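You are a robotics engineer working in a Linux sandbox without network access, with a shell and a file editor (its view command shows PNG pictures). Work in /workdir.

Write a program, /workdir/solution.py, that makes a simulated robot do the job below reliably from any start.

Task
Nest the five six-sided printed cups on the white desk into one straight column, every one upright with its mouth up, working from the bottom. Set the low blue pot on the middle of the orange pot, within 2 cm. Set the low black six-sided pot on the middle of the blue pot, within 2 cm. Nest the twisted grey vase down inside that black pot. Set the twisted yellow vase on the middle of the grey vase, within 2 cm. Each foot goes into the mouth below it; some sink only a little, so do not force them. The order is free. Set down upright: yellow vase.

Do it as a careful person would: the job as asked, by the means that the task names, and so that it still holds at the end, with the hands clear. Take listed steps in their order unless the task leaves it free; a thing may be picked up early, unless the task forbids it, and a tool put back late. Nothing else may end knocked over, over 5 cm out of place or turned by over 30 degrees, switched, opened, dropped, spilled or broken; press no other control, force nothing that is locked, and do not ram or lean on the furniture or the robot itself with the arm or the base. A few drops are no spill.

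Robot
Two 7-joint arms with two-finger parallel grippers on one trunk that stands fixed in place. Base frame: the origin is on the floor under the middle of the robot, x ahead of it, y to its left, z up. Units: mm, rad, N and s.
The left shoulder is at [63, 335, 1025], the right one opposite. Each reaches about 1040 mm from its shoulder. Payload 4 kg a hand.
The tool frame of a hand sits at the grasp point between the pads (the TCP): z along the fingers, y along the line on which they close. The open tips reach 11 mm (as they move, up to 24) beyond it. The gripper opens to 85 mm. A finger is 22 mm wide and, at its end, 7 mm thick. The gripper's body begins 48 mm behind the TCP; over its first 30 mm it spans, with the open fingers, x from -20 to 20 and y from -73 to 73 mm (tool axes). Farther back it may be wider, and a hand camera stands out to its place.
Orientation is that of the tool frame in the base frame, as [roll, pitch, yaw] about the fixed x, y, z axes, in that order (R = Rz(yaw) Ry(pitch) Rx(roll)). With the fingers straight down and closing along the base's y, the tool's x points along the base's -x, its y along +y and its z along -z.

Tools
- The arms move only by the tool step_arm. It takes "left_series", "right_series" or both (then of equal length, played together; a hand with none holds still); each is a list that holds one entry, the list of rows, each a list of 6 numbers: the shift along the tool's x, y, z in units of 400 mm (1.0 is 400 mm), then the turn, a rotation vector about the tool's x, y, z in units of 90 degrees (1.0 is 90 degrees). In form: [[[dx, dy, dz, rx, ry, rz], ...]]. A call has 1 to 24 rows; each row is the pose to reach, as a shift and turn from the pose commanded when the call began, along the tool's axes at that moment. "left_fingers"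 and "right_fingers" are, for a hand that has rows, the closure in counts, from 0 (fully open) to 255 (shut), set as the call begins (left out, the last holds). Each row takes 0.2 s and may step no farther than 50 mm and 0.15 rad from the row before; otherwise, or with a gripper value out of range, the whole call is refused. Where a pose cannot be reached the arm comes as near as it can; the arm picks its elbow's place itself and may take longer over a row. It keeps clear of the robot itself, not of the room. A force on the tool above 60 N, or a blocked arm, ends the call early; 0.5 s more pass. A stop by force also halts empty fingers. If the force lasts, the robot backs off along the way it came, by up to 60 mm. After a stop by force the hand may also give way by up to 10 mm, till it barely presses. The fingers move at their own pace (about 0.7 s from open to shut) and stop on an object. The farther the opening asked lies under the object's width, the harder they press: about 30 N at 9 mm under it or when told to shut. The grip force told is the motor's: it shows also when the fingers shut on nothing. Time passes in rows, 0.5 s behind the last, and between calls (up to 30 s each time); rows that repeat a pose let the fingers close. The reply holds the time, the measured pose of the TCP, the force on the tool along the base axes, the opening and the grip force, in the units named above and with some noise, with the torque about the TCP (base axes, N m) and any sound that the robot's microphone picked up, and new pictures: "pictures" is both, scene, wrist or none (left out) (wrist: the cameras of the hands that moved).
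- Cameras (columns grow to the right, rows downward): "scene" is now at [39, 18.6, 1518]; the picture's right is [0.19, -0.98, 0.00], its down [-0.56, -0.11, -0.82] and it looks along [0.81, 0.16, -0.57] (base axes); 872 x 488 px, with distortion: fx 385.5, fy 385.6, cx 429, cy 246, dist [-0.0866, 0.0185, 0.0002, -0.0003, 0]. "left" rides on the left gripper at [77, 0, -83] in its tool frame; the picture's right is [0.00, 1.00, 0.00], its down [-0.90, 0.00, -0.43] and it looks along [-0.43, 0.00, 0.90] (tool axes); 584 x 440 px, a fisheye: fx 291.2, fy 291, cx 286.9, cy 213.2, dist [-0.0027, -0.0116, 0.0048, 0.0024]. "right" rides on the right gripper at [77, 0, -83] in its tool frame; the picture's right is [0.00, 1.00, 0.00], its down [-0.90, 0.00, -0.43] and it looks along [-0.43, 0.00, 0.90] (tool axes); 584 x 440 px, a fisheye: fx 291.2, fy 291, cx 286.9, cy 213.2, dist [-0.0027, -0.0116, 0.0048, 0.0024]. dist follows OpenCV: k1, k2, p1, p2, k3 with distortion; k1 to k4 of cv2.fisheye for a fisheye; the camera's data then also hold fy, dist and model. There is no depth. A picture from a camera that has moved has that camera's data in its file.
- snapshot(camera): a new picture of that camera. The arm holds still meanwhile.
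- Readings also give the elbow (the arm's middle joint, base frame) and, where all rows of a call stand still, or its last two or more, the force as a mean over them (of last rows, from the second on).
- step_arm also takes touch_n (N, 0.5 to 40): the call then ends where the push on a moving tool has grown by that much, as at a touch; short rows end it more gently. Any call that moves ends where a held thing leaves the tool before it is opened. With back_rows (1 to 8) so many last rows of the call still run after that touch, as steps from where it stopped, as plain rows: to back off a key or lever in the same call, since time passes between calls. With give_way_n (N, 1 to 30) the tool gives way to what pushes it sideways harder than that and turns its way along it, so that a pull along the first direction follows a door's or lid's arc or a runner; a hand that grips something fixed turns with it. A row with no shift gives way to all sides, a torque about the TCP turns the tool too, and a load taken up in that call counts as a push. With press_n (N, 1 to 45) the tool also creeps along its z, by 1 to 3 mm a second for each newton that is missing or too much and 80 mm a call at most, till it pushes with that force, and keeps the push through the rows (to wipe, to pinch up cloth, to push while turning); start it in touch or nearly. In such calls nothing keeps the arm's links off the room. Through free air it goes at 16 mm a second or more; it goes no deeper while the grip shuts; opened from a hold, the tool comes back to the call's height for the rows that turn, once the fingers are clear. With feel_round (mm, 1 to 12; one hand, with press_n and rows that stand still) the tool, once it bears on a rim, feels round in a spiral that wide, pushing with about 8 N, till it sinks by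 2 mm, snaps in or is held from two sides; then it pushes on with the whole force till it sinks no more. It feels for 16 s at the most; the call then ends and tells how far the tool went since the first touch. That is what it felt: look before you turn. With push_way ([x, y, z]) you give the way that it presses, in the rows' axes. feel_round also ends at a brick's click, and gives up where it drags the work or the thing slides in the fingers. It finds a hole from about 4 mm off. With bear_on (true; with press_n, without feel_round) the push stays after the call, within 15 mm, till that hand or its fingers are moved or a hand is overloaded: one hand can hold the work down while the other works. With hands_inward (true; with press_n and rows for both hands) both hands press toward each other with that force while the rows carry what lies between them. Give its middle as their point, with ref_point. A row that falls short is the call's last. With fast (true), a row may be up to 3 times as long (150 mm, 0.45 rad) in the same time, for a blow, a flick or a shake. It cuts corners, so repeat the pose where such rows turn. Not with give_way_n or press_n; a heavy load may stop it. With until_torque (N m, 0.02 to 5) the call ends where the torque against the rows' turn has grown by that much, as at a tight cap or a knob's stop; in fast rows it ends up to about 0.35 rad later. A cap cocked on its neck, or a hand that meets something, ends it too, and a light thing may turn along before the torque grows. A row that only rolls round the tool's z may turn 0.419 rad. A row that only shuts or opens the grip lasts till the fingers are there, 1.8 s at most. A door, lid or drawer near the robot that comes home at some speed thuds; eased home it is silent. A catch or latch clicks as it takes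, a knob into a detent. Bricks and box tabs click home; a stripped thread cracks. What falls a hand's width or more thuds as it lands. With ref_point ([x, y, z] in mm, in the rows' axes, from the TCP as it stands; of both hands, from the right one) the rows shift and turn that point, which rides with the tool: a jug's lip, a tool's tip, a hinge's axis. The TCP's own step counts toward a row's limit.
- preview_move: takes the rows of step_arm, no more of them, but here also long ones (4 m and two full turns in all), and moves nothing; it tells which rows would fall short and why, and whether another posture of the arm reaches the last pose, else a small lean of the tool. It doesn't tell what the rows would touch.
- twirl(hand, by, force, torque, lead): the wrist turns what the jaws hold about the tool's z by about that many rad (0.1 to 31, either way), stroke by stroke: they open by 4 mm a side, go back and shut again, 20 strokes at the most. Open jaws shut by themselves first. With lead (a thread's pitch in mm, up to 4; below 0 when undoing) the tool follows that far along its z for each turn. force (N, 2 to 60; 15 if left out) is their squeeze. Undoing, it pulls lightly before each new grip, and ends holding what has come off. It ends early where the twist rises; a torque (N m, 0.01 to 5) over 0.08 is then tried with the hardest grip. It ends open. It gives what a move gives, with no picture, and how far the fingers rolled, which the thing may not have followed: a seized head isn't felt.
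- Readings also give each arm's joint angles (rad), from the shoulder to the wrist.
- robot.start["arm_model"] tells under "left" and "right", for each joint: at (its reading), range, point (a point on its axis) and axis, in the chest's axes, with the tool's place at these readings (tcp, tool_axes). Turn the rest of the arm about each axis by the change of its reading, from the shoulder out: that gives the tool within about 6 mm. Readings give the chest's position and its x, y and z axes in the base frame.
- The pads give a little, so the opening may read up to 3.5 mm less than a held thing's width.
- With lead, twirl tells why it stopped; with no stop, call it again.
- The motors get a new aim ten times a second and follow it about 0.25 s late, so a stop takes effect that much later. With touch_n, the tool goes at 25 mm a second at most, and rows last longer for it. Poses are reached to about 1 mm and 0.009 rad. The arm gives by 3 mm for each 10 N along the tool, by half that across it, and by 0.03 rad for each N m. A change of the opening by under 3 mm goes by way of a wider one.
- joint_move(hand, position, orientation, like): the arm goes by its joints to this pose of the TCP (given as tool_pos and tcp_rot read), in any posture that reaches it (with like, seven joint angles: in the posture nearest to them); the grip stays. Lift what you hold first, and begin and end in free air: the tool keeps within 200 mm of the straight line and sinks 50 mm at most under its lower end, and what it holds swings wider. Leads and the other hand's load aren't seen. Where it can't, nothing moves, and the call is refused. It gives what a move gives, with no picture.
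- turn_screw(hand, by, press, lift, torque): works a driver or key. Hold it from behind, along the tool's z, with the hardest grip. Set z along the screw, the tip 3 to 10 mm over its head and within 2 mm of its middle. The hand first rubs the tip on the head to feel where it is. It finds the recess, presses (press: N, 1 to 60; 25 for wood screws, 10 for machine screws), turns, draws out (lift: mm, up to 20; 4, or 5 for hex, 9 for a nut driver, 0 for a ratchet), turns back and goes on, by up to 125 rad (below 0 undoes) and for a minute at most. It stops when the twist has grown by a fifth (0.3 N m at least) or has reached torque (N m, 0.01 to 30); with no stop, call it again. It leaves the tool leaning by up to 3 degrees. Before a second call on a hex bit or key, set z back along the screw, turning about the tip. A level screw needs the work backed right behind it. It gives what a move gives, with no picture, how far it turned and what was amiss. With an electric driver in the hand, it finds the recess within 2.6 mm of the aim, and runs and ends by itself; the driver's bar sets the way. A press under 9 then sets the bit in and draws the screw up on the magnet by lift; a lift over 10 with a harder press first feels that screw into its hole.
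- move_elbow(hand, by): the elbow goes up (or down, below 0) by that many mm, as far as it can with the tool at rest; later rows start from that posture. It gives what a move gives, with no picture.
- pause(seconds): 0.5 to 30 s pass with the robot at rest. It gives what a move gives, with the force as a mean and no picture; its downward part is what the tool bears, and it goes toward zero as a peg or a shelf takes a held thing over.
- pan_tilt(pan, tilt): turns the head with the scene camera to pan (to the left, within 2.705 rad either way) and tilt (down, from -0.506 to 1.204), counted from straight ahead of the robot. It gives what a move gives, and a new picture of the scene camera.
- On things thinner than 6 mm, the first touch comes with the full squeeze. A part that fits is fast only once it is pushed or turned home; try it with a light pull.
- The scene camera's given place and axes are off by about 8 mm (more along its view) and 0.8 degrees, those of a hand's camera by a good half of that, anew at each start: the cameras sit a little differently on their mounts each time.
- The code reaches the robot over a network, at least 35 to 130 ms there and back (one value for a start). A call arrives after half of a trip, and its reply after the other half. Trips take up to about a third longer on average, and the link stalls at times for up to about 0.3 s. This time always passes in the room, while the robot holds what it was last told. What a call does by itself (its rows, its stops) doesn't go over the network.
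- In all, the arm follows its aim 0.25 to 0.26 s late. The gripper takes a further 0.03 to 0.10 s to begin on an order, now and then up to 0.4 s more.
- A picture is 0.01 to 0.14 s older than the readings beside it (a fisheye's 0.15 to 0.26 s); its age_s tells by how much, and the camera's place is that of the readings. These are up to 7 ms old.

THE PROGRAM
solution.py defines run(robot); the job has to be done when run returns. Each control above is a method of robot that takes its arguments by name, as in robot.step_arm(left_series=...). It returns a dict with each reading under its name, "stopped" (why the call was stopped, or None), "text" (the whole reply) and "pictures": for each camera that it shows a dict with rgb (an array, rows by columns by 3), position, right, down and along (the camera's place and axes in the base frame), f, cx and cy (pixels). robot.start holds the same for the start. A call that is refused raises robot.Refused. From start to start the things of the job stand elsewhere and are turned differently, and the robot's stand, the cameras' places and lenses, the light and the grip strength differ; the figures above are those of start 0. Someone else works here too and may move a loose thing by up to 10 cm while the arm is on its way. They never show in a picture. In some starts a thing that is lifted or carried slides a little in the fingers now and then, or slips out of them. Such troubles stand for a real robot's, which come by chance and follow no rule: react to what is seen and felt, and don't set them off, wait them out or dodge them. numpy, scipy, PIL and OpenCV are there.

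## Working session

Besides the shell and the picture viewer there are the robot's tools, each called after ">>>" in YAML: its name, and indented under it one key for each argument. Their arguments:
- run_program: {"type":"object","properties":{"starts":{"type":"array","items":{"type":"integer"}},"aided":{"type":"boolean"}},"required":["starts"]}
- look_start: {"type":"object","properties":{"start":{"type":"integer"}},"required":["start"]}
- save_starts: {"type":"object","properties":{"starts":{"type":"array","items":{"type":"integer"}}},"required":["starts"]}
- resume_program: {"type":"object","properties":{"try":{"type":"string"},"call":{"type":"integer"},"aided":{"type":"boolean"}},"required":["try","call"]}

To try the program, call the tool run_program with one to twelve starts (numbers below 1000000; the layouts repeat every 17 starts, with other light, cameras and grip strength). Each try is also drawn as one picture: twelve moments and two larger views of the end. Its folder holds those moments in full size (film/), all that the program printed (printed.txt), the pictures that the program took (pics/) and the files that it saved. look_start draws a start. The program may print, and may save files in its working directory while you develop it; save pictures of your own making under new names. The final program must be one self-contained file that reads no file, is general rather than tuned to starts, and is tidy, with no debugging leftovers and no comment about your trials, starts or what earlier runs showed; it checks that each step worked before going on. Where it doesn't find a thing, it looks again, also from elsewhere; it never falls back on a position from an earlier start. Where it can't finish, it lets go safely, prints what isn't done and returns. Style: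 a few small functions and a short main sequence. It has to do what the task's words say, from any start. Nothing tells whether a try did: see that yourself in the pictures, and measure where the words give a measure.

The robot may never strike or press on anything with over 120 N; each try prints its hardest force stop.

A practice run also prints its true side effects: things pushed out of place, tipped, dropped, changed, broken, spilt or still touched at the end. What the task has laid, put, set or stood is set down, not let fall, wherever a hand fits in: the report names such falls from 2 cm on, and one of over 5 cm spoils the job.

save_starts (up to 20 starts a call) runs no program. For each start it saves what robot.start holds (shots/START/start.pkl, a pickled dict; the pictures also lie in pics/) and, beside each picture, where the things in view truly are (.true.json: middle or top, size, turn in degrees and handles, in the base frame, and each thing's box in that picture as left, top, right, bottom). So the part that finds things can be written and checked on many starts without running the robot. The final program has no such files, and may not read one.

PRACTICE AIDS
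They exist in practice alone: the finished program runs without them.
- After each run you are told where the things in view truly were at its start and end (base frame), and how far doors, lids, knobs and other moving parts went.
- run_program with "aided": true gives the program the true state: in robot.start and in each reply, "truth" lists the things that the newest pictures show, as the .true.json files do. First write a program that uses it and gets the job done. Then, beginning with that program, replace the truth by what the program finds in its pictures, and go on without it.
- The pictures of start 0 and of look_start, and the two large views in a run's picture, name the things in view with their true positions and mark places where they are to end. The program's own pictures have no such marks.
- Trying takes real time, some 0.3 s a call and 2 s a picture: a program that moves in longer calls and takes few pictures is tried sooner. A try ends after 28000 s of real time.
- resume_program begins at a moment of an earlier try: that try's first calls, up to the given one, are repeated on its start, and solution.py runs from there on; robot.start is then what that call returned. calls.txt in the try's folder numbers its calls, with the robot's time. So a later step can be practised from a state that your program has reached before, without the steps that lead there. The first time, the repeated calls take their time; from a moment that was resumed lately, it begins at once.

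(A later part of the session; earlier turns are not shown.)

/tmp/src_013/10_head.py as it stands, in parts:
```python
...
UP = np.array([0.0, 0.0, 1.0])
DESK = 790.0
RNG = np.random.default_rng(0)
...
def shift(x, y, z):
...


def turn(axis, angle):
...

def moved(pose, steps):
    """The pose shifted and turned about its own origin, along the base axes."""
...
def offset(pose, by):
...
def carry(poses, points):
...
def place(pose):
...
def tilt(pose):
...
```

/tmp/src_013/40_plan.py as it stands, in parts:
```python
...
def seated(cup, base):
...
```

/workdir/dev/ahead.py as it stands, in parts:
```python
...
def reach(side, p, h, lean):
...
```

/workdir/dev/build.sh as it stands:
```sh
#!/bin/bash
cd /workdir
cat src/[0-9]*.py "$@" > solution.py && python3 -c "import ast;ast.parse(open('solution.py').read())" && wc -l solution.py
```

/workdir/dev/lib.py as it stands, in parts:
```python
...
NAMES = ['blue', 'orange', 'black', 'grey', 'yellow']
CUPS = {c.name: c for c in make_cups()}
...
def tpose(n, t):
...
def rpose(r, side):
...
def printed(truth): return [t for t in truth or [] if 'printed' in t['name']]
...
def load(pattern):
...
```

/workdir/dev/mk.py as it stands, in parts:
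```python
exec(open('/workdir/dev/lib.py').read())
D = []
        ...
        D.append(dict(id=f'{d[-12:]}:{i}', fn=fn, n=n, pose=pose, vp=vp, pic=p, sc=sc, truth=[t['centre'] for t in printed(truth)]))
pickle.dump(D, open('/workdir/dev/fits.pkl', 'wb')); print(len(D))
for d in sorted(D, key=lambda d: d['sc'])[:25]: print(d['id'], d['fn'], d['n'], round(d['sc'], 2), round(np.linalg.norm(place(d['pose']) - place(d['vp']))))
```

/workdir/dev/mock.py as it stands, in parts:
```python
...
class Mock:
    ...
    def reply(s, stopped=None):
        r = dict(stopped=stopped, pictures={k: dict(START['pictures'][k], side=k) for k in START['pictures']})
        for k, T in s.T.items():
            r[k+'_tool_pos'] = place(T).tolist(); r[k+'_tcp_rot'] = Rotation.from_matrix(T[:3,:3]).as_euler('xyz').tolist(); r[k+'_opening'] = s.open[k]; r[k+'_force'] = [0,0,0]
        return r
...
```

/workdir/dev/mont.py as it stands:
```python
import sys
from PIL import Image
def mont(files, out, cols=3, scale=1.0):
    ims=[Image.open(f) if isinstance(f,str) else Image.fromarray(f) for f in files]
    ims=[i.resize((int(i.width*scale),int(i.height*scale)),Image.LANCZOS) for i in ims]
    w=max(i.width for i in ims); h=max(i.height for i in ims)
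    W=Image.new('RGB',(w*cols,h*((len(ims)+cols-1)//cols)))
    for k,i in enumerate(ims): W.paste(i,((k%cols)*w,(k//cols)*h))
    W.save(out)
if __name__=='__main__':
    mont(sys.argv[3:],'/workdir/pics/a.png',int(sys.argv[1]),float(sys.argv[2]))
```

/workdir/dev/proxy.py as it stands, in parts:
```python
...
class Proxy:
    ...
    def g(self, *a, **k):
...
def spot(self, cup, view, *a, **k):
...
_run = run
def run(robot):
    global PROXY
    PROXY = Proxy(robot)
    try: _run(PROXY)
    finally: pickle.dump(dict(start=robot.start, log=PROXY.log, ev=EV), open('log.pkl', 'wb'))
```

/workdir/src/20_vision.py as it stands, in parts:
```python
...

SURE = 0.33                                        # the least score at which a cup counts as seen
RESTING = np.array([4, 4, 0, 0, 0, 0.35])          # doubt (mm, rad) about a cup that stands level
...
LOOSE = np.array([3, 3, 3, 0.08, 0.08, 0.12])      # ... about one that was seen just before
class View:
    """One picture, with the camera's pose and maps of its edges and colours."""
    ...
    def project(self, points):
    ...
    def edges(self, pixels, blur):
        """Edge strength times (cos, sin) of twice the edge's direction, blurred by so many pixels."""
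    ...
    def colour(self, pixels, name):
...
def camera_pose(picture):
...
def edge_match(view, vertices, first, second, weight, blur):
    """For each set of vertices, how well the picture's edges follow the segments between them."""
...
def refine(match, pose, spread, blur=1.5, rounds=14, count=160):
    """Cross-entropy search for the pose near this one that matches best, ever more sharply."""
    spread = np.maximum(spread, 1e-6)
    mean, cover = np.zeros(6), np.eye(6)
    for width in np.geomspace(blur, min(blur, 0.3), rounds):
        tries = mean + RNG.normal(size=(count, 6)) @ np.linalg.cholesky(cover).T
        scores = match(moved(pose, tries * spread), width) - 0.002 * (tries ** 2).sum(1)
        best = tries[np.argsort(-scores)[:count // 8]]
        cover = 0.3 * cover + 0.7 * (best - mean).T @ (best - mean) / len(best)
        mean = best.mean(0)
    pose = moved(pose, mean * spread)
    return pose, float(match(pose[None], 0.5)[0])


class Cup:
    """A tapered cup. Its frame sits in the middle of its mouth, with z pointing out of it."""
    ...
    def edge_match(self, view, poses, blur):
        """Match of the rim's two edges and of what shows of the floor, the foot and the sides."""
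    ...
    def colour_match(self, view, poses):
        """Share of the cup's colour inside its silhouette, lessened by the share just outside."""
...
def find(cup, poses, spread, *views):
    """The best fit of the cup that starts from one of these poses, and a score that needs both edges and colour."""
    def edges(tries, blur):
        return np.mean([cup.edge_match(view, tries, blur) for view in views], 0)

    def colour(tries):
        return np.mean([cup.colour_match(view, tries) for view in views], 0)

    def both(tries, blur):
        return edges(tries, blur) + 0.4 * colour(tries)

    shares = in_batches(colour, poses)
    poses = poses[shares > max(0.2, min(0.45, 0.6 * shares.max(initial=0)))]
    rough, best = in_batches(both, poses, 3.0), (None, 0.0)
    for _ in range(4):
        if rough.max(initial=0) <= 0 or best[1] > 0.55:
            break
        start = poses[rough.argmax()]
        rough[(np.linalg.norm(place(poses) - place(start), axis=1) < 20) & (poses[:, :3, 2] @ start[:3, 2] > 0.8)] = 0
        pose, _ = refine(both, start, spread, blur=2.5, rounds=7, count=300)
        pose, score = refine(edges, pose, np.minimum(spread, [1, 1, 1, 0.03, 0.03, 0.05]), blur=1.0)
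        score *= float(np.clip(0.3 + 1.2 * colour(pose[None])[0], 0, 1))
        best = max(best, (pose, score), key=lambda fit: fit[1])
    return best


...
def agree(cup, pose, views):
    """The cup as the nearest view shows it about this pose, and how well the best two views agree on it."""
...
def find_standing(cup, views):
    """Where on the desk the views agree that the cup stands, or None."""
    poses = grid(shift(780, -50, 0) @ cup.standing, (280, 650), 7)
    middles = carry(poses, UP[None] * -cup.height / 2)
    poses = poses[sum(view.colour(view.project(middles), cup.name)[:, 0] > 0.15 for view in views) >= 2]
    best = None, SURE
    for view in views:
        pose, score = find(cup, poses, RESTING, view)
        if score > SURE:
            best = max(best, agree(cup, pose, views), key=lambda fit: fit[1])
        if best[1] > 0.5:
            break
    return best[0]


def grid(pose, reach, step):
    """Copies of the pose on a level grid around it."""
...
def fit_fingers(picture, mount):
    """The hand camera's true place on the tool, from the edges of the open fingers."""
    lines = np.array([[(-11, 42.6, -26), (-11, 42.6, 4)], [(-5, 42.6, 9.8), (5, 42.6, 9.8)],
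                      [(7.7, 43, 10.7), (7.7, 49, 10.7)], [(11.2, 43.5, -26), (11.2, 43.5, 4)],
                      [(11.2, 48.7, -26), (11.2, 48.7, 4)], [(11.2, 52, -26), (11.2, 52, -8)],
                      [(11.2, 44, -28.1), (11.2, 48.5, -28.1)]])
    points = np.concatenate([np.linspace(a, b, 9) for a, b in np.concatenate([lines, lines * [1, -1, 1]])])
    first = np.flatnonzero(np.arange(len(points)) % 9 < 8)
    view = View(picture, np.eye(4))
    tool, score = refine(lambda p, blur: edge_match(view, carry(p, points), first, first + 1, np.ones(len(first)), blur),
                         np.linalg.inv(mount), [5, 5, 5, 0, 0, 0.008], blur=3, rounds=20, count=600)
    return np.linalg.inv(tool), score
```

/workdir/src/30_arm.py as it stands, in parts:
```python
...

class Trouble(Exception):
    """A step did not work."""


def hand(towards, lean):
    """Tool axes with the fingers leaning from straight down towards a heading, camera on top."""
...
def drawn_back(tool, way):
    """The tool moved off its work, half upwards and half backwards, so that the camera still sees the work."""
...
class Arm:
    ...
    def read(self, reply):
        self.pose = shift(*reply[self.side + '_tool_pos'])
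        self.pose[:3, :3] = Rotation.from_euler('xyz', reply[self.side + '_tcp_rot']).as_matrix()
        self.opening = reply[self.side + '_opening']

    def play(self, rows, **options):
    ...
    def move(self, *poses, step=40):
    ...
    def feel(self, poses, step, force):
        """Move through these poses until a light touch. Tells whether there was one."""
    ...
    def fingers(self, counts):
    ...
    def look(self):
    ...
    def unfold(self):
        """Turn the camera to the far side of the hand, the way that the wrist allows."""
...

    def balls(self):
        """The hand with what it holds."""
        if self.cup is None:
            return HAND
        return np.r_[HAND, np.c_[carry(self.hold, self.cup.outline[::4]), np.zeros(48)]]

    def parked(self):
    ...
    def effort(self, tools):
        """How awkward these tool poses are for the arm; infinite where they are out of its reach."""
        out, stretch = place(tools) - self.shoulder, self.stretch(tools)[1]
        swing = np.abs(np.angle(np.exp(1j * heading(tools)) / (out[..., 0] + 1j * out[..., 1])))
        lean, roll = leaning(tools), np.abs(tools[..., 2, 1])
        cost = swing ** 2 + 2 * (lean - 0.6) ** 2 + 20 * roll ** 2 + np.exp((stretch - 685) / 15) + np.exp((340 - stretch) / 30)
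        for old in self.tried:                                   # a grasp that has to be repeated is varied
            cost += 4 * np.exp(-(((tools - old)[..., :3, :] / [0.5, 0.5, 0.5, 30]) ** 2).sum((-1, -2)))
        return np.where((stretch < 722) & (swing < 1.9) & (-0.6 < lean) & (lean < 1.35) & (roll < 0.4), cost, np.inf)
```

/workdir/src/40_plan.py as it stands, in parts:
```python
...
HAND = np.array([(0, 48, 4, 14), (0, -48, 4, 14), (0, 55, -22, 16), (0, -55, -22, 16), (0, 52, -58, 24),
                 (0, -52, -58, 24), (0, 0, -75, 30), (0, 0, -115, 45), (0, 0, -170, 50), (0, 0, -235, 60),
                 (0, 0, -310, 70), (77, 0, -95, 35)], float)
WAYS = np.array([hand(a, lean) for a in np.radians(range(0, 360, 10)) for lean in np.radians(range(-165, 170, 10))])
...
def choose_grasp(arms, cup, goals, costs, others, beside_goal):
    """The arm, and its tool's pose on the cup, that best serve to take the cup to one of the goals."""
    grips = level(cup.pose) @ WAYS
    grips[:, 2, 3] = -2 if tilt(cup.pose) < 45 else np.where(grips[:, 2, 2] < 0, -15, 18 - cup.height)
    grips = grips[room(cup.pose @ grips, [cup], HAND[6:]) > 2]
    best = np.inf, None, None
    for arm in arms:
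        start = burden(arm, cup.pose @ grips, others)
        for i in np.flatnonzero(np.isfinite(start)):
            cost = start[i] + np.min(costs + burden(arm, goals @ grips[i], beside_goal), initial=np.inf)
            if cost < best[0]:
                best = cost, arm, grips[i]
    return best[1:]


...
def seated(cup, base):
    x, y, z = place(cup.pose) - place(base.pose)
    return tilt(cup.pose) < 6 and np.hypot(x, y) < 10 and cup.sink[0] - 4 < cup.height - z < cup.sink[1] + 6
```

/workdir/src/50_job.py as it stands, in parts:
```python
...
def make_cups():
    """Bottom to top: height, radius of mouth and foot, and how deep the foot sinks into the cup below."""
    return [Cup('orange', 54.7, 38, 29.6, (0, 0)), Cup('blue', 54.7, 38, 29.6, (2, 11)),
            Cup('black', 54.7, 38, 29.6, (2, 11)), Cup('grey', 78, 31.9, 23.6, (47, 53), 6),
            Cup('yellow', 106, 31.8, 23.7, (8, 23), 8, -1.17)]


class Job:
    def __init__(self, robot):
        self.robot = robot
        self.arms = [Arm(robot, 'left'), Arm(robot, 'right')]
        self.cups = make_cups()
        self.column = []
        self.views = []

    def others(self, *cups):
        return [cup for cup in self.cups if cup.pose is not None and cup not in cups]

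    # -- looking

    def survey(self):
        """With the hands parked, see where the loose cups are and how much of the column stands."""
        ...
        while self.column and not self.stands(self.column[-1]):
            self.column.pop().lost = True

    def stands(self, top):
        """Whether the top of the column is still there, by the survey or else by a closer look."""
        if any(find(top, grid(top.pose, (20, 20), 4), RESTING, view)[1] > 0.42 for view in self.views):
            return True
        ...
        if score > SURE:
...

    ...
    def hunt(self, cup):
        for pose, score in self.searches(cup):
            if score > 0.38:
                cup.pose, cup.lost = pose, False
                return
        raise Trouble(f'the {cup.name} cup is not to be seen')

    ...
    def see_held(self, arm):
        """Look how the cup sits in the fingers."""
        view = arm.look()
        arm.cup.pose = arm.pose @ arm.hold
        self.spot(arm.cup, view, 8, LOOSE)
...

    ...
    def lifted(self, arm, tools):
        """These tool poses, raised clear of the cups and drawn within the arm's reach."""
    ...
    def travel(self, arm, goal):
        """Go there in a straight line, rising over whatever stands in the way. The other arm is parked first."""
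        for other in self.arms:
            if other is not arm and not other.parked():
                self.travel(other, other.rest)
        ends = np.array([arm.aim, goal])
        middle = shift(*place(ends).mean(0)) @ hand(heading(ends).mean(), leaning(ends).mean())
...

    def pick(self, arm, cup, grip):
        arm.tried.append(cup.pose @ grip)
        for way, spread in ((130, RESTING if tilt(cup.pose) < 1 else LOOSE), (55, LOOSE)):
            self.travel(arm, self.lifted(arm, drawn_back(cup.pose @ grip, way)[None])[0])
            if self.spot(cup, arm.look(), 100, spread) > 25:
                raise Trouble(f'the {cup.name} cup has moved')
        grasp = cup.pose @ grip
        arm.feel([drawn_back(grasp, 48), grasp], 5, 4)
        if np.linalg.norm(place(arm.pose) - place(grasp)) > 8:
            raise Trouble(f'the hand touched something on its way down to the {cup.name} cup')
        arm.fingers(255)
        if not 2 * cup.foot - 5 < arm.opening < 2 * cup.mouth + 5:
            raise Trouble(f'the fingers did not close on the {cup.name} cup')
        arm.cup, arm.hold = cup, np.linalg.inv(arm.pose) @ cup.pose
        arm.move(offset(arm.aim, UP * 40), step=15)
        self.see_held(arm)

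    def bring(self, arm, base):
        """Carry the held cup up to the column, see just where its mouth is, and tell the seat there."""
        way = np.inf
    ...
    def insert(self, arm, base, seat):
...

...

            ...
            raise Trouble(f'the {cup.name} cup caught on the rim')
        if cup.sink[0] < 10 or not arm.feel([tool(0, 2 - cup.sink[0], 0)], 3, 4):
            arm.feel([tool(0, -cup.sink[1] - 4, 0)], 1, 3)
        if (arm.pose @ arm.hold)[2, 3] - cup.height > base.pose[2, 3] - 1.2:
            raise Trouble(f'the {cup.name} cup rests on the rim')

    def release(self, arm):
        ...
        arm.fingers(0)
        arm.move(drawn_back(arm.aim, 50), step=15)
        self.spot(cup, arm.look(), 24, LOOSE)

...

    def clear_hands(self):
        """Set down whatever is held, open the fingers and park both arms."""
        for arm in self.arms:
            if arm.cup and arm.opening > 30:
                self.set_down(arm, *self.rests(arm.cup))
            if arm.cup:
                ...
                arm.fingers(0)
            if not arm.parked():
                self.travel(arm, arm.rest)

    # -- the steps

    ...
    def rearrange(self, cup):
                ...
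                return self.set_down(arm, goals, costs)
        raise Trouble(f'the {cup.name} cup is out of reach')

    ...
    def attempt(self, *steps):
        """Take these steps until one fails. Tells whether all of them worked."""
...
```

```bash
cd /workdir; cat > dev/t10.py <<'E'
exec(open('/workdir/dev/lib.py').read())
D = pickle.load(open('/workdir/dev/fits.pkl', 'rb'))
D = [d for d in D if d['id'] not in ('013_start208:43', '013_start208:107')]
rng = np.random.default_rng(0)
import os
if not os.path.exists('/workdir/dev/false.pkl'):
    F = []
    for d in [D[i] for i in rng.permutation(len(D))[:110]]:
        v = View(d['pic'], d['vp'])
        for n in ('grey', 'black'):
            c = CUPS[n]
            ray = d['vp'][:3, 2]; g = place(d['vp']) + ray * min(400, (place(d['vp'])[2] - DESK) / max(-ray[2], 0.1))
            P = grid(shift(*g[:2], 0) @ c.standing, (160, 160), 6)
            P = P[np.min([np.linalg.norm(place(P)[:, :2] - np.array(t)[:2], axis=1) for t in d['truth']], 0) > 70]
            pose, s = find(c, P, RESTING, v)
            if pose is not None: F.append(dict(d, n=n, pose=pose, sc=s))
    pickle.dump(F, open('/workdir/dev/false.pkl', 'wb'))
F = pickle.load(open('/workdir/dev/false.pkl', 'rb'))
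def scores(S):
    out = []
    for d in S:
        v = View(d['pic'], d['vp']); c = CUPS[d['n']]
        col = float(np.clip(0.3 + 1.2 * c.colour_match(v, d['pose'][None])[0], 0, 1))
        out.append([col * c.edge_match(v, d['pose'][None], b)[0] for b in (0.5, 0.8, 1.2, 1.8)])
    return np.array(out)
a, b = scores(D), scores(F)
print('true  min/1/5/50', np.percentile(a, [0, 1, 5, 50], axis=0).T.round(2).tolist())
print('false 50/95/99/max', np.percentile(b, [50, 95, 99, 100], axis=0).T.round(2).tolist(), len(F))
for i in np.argsort(a[:, 0])[:12]: print(D[i]['id'], D[i]['fn'], D[i]['n'], a[i])
for i in np.argsort(-b[:, 0])[:8]: print('F', F[i]['id'], F[i]['n'], b[i], place(F[i]['pose']).round())
E
time python3 dev/t10.py
```

```text
true  min/1/5/50 [[0.32, 0.38, 0.49, 0.73], [0.36, 0.44, 0.59, 0.81], [0.37, 0.48, 0.68, 0.86], [0.4, 0.54, 0.75, 0.9]]
false 50/95/99/max [[0.15, 0.21, 0.24, 0.28], [0.18, 0.25, 0.27, 0.34], [0.22, 0.32, 0.35, 0.39], [0.27, 0.4, 0.44, 0.45]] 220
013_start206:9 pick yellow [0.32 0.36 0.38 0.42]
013_start206:13 pick grey [0.33 0.36 0.37 0.4 ]
014_start210:59 pick blue [0.35 0.51 0.62 0.73]
014_start210:96 hunt black [0.36 0.45 0.63 0.72]
014_start210:104 pick black [0.39 0.45 0.5  0.6 ]
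013_start207:9 pick black [0.4  0.43 0.46 0.5 ]
013_start205:23 pick yellow [0.4  0.43 0.45 0.46]
014_start210:112 bring blue [0.42 0.6  0.7  0.8 ]
014_start210:80 pick black [0.43 0.54 0.62 0.72]
012_start202:103 bring black [0.43 0.57 0.65 0.75]
013_start207:23 pick grey [0.45 0.51 0.54 0.58]
014_start210:101 hunt black [0.45 0.54 0.74 0.82]
F 014_start209:35 grey [0.28 0.34 0.39 0.45] [ 862. -337.  868.]
F 012_start202:133 grey [0.27 0.27 0.39 0.44] [ 764. -140.  868.]
F 014_start209:9 grey [0.25 0.25 0.3  0.39] [ 490. -599.  868.]
F 012_start201:20 grey [0.24 0.29 0.35 0.41] [ 875. -131.  868.]
F 014_start209:9 black [0.23 0.23 0.29 0.36] [ 569. -692.  845.]
F 014_start208:135 grey [0.23 0.23 0.32 0.38] [ 859. -169.  868.]
F 014_start209:50 grey [0.22 0.27 0.31 0.36] [ 869. -425.  868.]
F 014_start208:168 grey [0.22 0.22 0.27 0.4 ] [ 735. -179.  868.]
real	4m9.525s
user	3m49.792s
sys	0m16.161s
```

```bash
cd /workdir; python3 - <<'E'
p='src/20_vision.py'; s=open(p).read()
s=s.replace('''        pose, score = refine(edges, pose, np.minimum(spread, [1, 1, 1, 0.03, 0.03, 0.05]), blur=1.0)
        score *= float(np.clip(0.3 + 1.2 * colour(pose[None])[0], 0, 1))
''','''        pose = refine(edges, pose, np.minimum(spread, [1, 1, 1, 0.03, 0.03, 0.05]), blur=1.0)
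        score = float(edges(pose[None], 1.2)[0] * np.clip(0.3 + 1.2 * colour(pose[None])[0], 0, 1))
''')
s=s.replace("pose, _ = refine(both","pose = refine(both")
s=s.replace('''    pose = moved(pose, mean * spread)
    return pose, float(match(pose[None], 0.5)[0])''','''    return moved(pose, mean * spread)''')
s=s.replace('''    view = View(picture, np.eye(4))
    tool, score = refine(lambda p, blur: edge_match(view, carry(p, points), first, first + 1, np.ones(len(first)), blur),
                         np.linalg.inv(mount), [5, 5, 5, 0, 0, 0.008], blur=3, rounds=20, count=600)
    return np.linalg.inv(tool), score''','''    view = View(picture, np.eye(4))

    def match(tools, blur):
        return edge_match(view, carry(tools, points), first, first + 1, np.ones(len(first)), blur)

    tool = refine(match, np.linalg.inv(mount), [5, 5, 5, 0, 0, 0.008], blur=3, rounds=20, count=600)
    return np.linalg.inv(tool), match(tool[None], 0.5)[0]''')
s=s.replace("best[1] > 0.55:","best[1] > 0.65:").replace("SURE = 0.33 ","SURE = 0.42 ")
open(p,'w').write(s)
E
cat > dev/t11.py <<'E'
exec(open('/workdir/dev/lib.py').read())
for d in sorted(glob.glob('/workdir/runs/' + sys.argv[1] + '*')):
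    L = pickle.load(open(d + '/log.pkl', 'rb'))
    views = [View(L['log'][4]['reply']['pictures']['scene'])]
    for j, k in ((5, 'left'), (6, 'right')):
        p = L['log'][j]['reply']['pictures'][k]
        m, sc = fit_fingers(p, np.linalg.inv(rpose(L['start'], k)) @ camera_pose(L['start']['pictures'][k]))
        views.append(View(p, rpose(L['log'][3]['reply'], k) @ m))
    T = printed(L['log'][6]['reply']['truth'])
    if len(T) < 5: T = printed(L['start']['truth'])
    T = dict(zip(NAMES, T)); line = d[-12:]
    for n, c in CUPS.items():
        P = tpose(n, T[n])
        sc = [find(c, grid(P, (20, 20), 4), RESTING, v)[1] for v in views]
        f = ''
        if n in ('grey', 'black'):
            G = grid(shift(780, -50, 0) @ c.standing, (280, 650), 7); G = G[np.linalg.norm(place(G) - place(P), axis=1) > 60]
            mid = carry(G, UP[None] * -c.height / 2)
            G = G[sum(v.colour(v.project(mid), n)[:, 0] > 0.15 for v in views) >= 2]
            fs = [find(c, G, RESTING, v) for v in views]
            f = ' F' + '/'.join('%.2f:%.2f' % (s, agree(c, p, views)[1] if s > 0.3 else 0) for p, s in fs)
        line += f' | {n[:3]} ' + ' '.join('%.2f' % s for s in sc) + f
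    print(line, flush=True)
E
(python3 dev/t11.py 014 > /tmp/a.txt &  python3 dev/t11.py 012 > /tmp/b.txt; wait); cat /tmp/a.txt /tmp/b.txt
```

```text
014_start205 | ora 0.65 0.54 0.62 | blu 0.66 0.56 0.62 | bla 0.62 0.46 0.59 F0.22:0.00/0.24:0.00/0.30:0.00 | gre 0.61 0.59 0.61 F0.23:0.00/0.30:0.00/0.32:0.29 | yel 0.58 0.44 0.53
014_start208 | ora 0.56 0.63 0.73 | blu 0.60 0.67 0.61 | bla 0.59 0.66 0.63 F0.27:0.00/0.23:0.00/0.31:0.27 | gre 0.60 0.55 0.66 F0.25:0.00/0.15:0.00/0.30:0.31 | yel 0.44 0.60 0.59
014_start209 | ora 0.58 0.61 0.64 | blu 0.59 0.59 0.70 | bla 0.64 0.65 0.59 F0.25:0.00/0.21:0.00/0.23:0.00 | gre 0.59 0.48 0.64 F0.33:0.34/0.27:0.00/0.34:0.34 | yel 0.55 0.54 0.57
014_start210 | ora 0.64 0.53 0.64 | blu 0.67 0.73 0.67 | bla 0.67 0.61 0.64 F0.20:0.00/0.19:0.00/0.19:0.00 | gre 0.59 0.58 0.63 F0.34:0.41/0.40:0.41/0.41:0.37 | yel 0.59 0.54 0.54
012_start201 | ora 0.63 0.76 0.67 | blu 0.68 0.61 0.67 | bla 0.64 0.59 0.59 F0.25:0.00/0.21:0.00/0.30:0.28 | gre 0.64 0.67 0.69 F0.26:0.00/0.33:0.27/0.22:0.00 | yel 0.61 0.57 0.56
012_start202 | ora 0.62 0.51 0.67 | blu 0.65 0.53 0.60 | bla 0.58 0.41 0.58 F0.23:0.00/0.19:0.00/0.24:0.00 | gre 0.63 0.53 0.60 F0.28:0.00/0.24:0.00/0.24:0.00 | yel 0.56 0.53 0.57
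012_start203 | ora 0.63 0.57 0.67 | blu 0.64 0.59 0.71 | bla 0.60 0.63 0.61 F0.28:0.00/0.18:0.00/0.23:0.00 | gre 0.63 0.60 0.70 F0.25:0.00/0.26:0.00/0.28:0.00 | yel 0.54 0.56 0.55
012_start204 | ora 0.68 0.66 0.59 | blu 0.61 0.65 0.64 | bla 0.55 0.67 0.62 F0.21:0.00/0.24:0.00/0.24:0.00 | gre 0.53 0.61 0.71 F0.26:0.00/0.27:0.00/0.37:0.32 | yel 0.58 0.61 0.60
```

```bash
cd /workdir; python3 - <<'E'
def sub(p, *pairs):
    s = open(p).read()
    for a, b in pairs:
        assert s.count(a) == 1, (p, a, s.count(a))
        s = s.replace(a, b)
    open(p, 'w').write(s)
sub('src/20_vision.py', ("SURE = 0.42 ", "SURE = 0.43 "), ("if best[1] > 0.5:", "if best[1] > 0.53:"))
sub('src/30_arm.py',
("class Trouble(Exception):", "POSTURE = np.array([-0.68, 0.1, 0.12, 1.98, -1.06, 1.05, 1.82])    # the joints at rest: elbow up, wrist unwound\n\n\nclass Trouble(Exception):"),
("        self.opening = reply[self.side + '_opening']\n", "        self.opening, self.joints = reply[self.side + '_opening'], np.array(reply[self.side + '_joint angles'])\n"),
("    def balls(self):", '''    def unwind(self):
        """At rest, bring the joints back to their usual posture if they have wandered from it."""
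        if np.abs(self.joints - POSTURE).max() > 1:
            angles = Rotation.from_matrix(self.rest[:3, :3]).as_euler('xyz')
            self.read(self.robot.joint_move(hand=self.side, position=place(self.rest).tolist(),
                                            orientation=angles.tolist(), like=POSTURE.tolist()))
            self.aim = self.rest

    def balls(self):'''),
('''        for old in self.tried:                                   # a grasp that has to be repeated is varied
            cost += 4 * np.exp(-(((tools - old)[..., :3, :] / [0.5, 0.5, 0.5, 30]) ** 2).sum((-1, -2)))
        return np.where((stretch < 722) & (swing < 1.9) & (-0.6 < lean) & (lean < 1.35) & (roll < 0.4), cost, np.inf)
''', '''        repeats = sum(np.exp(-(((tools - old)[..., :3, :] / [0.5, 0.5, 0.5, 30]) ** 2).sum((-1, -2))) for old in self.tried)
        within = (stretch < 722) & (swing < 1.9) & (-0.6 < lean) & (lean < 1.35) & (roll < 0.4) & (repeats < 1.6)
        return np.where(within, cost + 4 * repeats, np.inf)
'''),
('"""How awkward these tool poses are for the arm; infinite where they are out of its reach."""', '"""How awkward these tool poses are; infinite where they are out of reach or were tried too often."""'))
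sub('src/40_plan.py',
("(0, -52, -58, 24), (0, 0, -75, 30), (0, 0, -115, 45), (0, 0, -170, 50), (0, 0, -235, 60),\n                 (0, 0, -310, 70), (77, 0, -95, 35)]",
 "(0, -52, -58, 24), (0, 0, -75, 30), (0, 42, -88, 24), (0, -42, -88, 24), (0, 0, -115, 45),\n                 (0, 0, -170, 50), (0, 0, -235, 60), (0, 0, -310, 70), (77, 0, -95, 35)]"),
("    grips[:, 2, 3] = -2 if tilt(cup.pose) < 45 else np.where(grips[:, 2, 2] < 0, -15, 18 - cup.height)\n",
 "    depth = min(10, cup.height - cup.sink[1] - 23)               # the fingertips stay clear of the mouth below\n"
 "    grips[:, 2, 3] = -depth if tilt(cup.pose) < 45 else np.where(grips[:, 2, 2] < 0, -15, 18 - cup.height)\n"),
("cup.sink[0] - 4 < cup.height - z", "cup.sink[0] - 3 < cup.height - z"))
s = open('src/50_job.py').read()
a = s.index('    def pick'); b = s.index('        arm.fingers(255)')
s = s[:a] + '''    def pick(self, arm, cup, grip):
        """Close in on the cup look by look, grip it, lift it and see how it sits."""
        def check(slack, spread):
            if self.spot(cup, arm.look(), 100, spread) > slack:
                raise Trouble(f'the {cup.name} cup has moved')

        arm.tried.append(cup.pose @ grip)
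        self.travel(arm, self.lifted(arm, drawn_back(cup.pose @ grip, 130)[None])[0])
        check(25, np.maximum(RESTING, LOOSE))
        self.travel(arm, offset(cup.pose @ grip, UP * 58))
        check(10, LOOSE)
        grasp = cup.pose @ grip
        arm.feel([offset(grasp, UP * 50), grasp], 5, 4)
        if np.linalg.norm(place(arm.pose) - place(grasp)) > 8:
            raise Trouble(f'the hand touched something on its way down to the {cup.name} cup')
        check(6, LOOSE)
''' + s[b:]
a = s.index('def run(robot)')
s = s[:a] + '''def run(robot):
    job = Job(robot)
    job.attempt(*(arm.unfold for arm in job.arms))
    for _ in range(25):
        if job.attempt(job.clear_hands, job.survey):
            if job.column == job.cups or job.vain_hunts > 1:
                break
            job.attempt(job.advance)
    job.attempt(job.clear_hands)
    for cup in job.cups[len(job.column):]:
        print(f'not done: the {cup.name} cup is not in the column')
'''
open('src/50_job.py', 'w').write(s)
sub('src/50_job.py',
("Cup('blue', 54.7, 38, 29.6, (2, 11))", "Cup('blue', 54.7, 38, 29.6, (8, 11))"),
("Cup('black', 54.7, 38, 29.6, (2, 11))", "Cup('black', 54.7, 38, 29.6, (8, 11))"),
("(8, 23), 8, -1.17)", "(12, 22), 8, -1.17)"),
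("        self.views = []\n", "        self.views = []\n        self.vain_hunts = 0\n"),
("            self.column.pop().lost = True\n", "            self.column.pop().lost = True\n        for cup in self.column:\n            cup.pose[:2, 3] = self.column[-1].pose[:2, 3]\n"),
("view)[1] > 0.42 for", "view)[1] > 0.5 for"),
('''        views = []
        for swing in np.array([-0.3, 0.3]) + RNG.uniform(-0.2, 0.2):
            tool = shift(max(point[0], 660), *point[1:]) @ turn('z', np.arctan2(y, x) + swing) @ shift(-150, 0, 130)
            self.travel(arm, self.lifted(arm, (tool @ hand(0, 0.8))[None])[0])
            views.append(arm.look())
''', '''        outward = shift(max(point[0], 660), *point[1:]) @ turn('z', np.arctan2(y, x) + RNG.uniform(-0.3, 0.3))
        views = []
        for aside in (55 * arm.sign, -55 * arm.sign):
            self.travel(arm, self.lifted(arm, (outward @ shift(-110, aside, 140) @ hand(0, 0.5))[None])[0])
            views.append(arm.look())
'''),
('''            if score > 0.38:
                cup.pose, cup.lost = pose, False
                return
''', '''            if score > SURE:
                cup.pose, cup.lost = pose, False
                return self.clear_hands()
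        self.vain_hunts += 1
'''),
('''        view = arm.look()
        arm.cup.pose''', '''        if arm.opening < 30:
            raise Trouble(f'the {arm.cup.name} cup has slipped out')
        view = arm.look()
        arm.cup.pose'''),
("        if cup.sink[0] < 10 or not", "        if cup.sink[0] < 20 or not"),
('''        if (arm.pose @ arm.hold)[2, 3] - cup.height > base.pose[2, 3] - 1.2:
            raise Trouble(f'the {cup.name} cup rests on the rim')
''', '''        self.see_held(arm)
        if not seated(cup, base):
            raise Trouble(f'the {cup.name} cup does not go into the {base.name} one')
'''),
("        arm.move(drawn_back(arm.aim, 50), step=15)\n", "        arm.move(offset(arm.aim, UP * 50), step=15)\n"),
('''    def clear_hands(self):
        """Set down whatever is held, open the fingers and park both arms."""
        for arm in self.arms:
            if arm.cup and arm.opening > 30:
''', '''    def park(self, arm):
        if not arm.parked():
            self.travel(arm, arm.rest)
        arm.unwind()

    def clear_hands(self):
        """Set down whatever is held, open the fingers and park both arms."""
        for arm in self.arms:
            if arm.cup and np.abs(arm.joints).max() > 3:         # a joint at its end
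                self.park(arm)
            if arm.cup and arm.opening > 30:
'''),
('''            if not arm.parked():
                self.travel(arm, arm.rest)

''', '''            self.park(arm)

'''),
('''            if other is not arm and not other.parked():
                self.travel(other, other.rest)
''', '''            if other is not arm and not other.parked():
                self.park(other)
'''),
("        raise Trouble(f'the {cup.name} cup is out of reach')", "        cup.lost = True\n        raise Trouble(f'the {cup.name} cup is out of reach')"))
sub('dev/mock.py', ("r[k+'_force'] = [0,0,0]", "r[k+'_force'] = [0,0,0]; r[k+'_joint angles'] = POSTURE"))
E
python3 dev/mock.py plain 17 | cut -c1-60; python3 dev/mock.py lying 6
cat > dev/x4.py <<'E'
# scenario: test joint_move unwinding from the start posture
def run(robot):
    job = Job(robot)
    for arm in job.arms:
        arm.unfold()
    arm = job.arms[0]
    for p, h, l in (((632, 197, 1000), -35, 46), ((606, 114, 1000), -1, 46), ((676, 119, 996), -52, 20)):
        job.attempt(lambda: job.travel(arm, shift(*p) @ hand(np.radians(h), np.radians(l))))
        print(arm.joints)
    job.attempt(lambda: job.travel(arm, arm.rest)); print(arm.joints)
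    r = robot.joint_move(hand='left', position=place(arm.rest).tolist(), orientation=Rotation.from_matrix(arm.rest[:3,:3]).as_euler('xyz').tolist(), like=[-1.2, 1.53, -2.6, 1.97, -1.7, -1.66, 2.75])
    arm.read(r); print('flipped', r['t'], arm.joints, place(arm.pose))
    job.attempt(arm.unwind); print('unwound', PROXY.t, arm.joints, place(arm.pose))
    job.attempt(lambda: job.travel(arm, shift(700, 200, 1000) @ hand(0, 0.5))); print(place(arm.pose), PROXY.last['text'][-100:])
E
dev/build.sh dev/x4.py dev/proxy.py
```

```text
0  OK 53 st652 0s  4
1  OK 53 st665 0s  4
2  OK 53 st646 0s  4
3  OK 53 st651 0s  4
4  OK 53 st692 0s  4
5  OK 53 st648 0s  4
6  OK 54 st687 0s  4
7  OK 53 st677 0s  4
8  OK 53 st670 0s  4
9  OK 53 st657 0s  4
10  OK 53 st671 0s  4
11  OK 53 st673 0s  4
12  OK 53 st652 0s  4
13  OK 53 st612 0s  4
14  OK 53 st651 0s  4
15  OK 53 st654 0s  4
16  OK 53 st662 0s  4
0 blue [654. 150.] h-68  OK 69 st701 1s l:blu t81 L-6>t0 L75 5
1 black [ 686. -416.] h91  OK 73 st671 1s r:bla t81 L-6>t0 L75 5
2 grey [ 638. -170.] h-5  OK 66 st712 0s r:gre t84 L-9>t0 L75 5
3 yellow [618. 117.] h15  OK 66 st722 0s l:yel t86 L-11>t0 L75 5
4 blue [664.  25.] h41  OK 66 st720 0s l:blu t81 L-6>t0 L75 5
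5 black [ 603. -115.] h122  OK 66 st648 0s r:bla t81 L-6>t0 L75 5
886 solution.py
```

>>> run_program:
  starts: [205]
  aided: true

```text
start 205: the program ran to its end; ended at 39 s after 11 calls; force stops 0; side effects: none; picture: runs/015_start205/film.png
truly, at the start (base frame, mm): printed pot middle [850.0, 9.0, 817.0], turned -86.0 degrees; printed pot middle [741.0, -180.0, 817.0], turned -51.0 degrees; printed pot middle [711.0, -331.0, 817.0], turned 61.0 degrees; printed vase middle [728.0, 275.0, 829.0], turned 46.0 degrees; printed vase middle [872.0, -84.0, 843.0], turned -2.0 degrees
truly, at the end (base frame, mm): printed pot middle [850.0, 9.0, 817.0], turned -86.0 degrees; printed pot middle [741.0, -180.0, 817.0], turned -51.0 degrees; printed pot middle [711.0, -331.0, 817.0], turned 61.0 degrees; printed vase middle [728.0, 275.0, 829.0], turned 46.0 degrees; printed vase middle [872.0, -84.0, 843.0], turned -2.0 degrees; notebook middle [1000.0, 320.0, 796.0], turned -78.0 degrees; safety goggles middle [1070.0, 20.0, 827.0], turned -70.0 degrees
[-0.113  0.368 -0.162  1.911 -1.154  0.389  1.585]
[ 1.37   0.56   1.155  1.946 -0.829  0.239  0.274]
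[ 0.538  0.714  0.639  1.141 -0.703  1.216  1.026]
[-0.065  0.106  0.812  2.002 -1.11   1.115  1.873]
flipped 31.3 [-1.834  0.319 -1.293  1.951 -0.709  0.745  1.525] [ 500.   449.8 1100.2]
unwound 35.7 [-0.696  0.094  0.106  1.977 -1.054  1.037  1.81 ] [ 499.9  449.8 1100.2]
[698.6 198.3 998.9] est axes: [[1.0, -0.0001, 0.0], [0.0001, 1.0, 0.0], [0.0, 0.0, 1.0]]
head pan, tilt: [-0.016, 0.578]
```

```bash
cd /workdir; dev/build.sh dev/proxy.py
```

```text
872 solution.py
```

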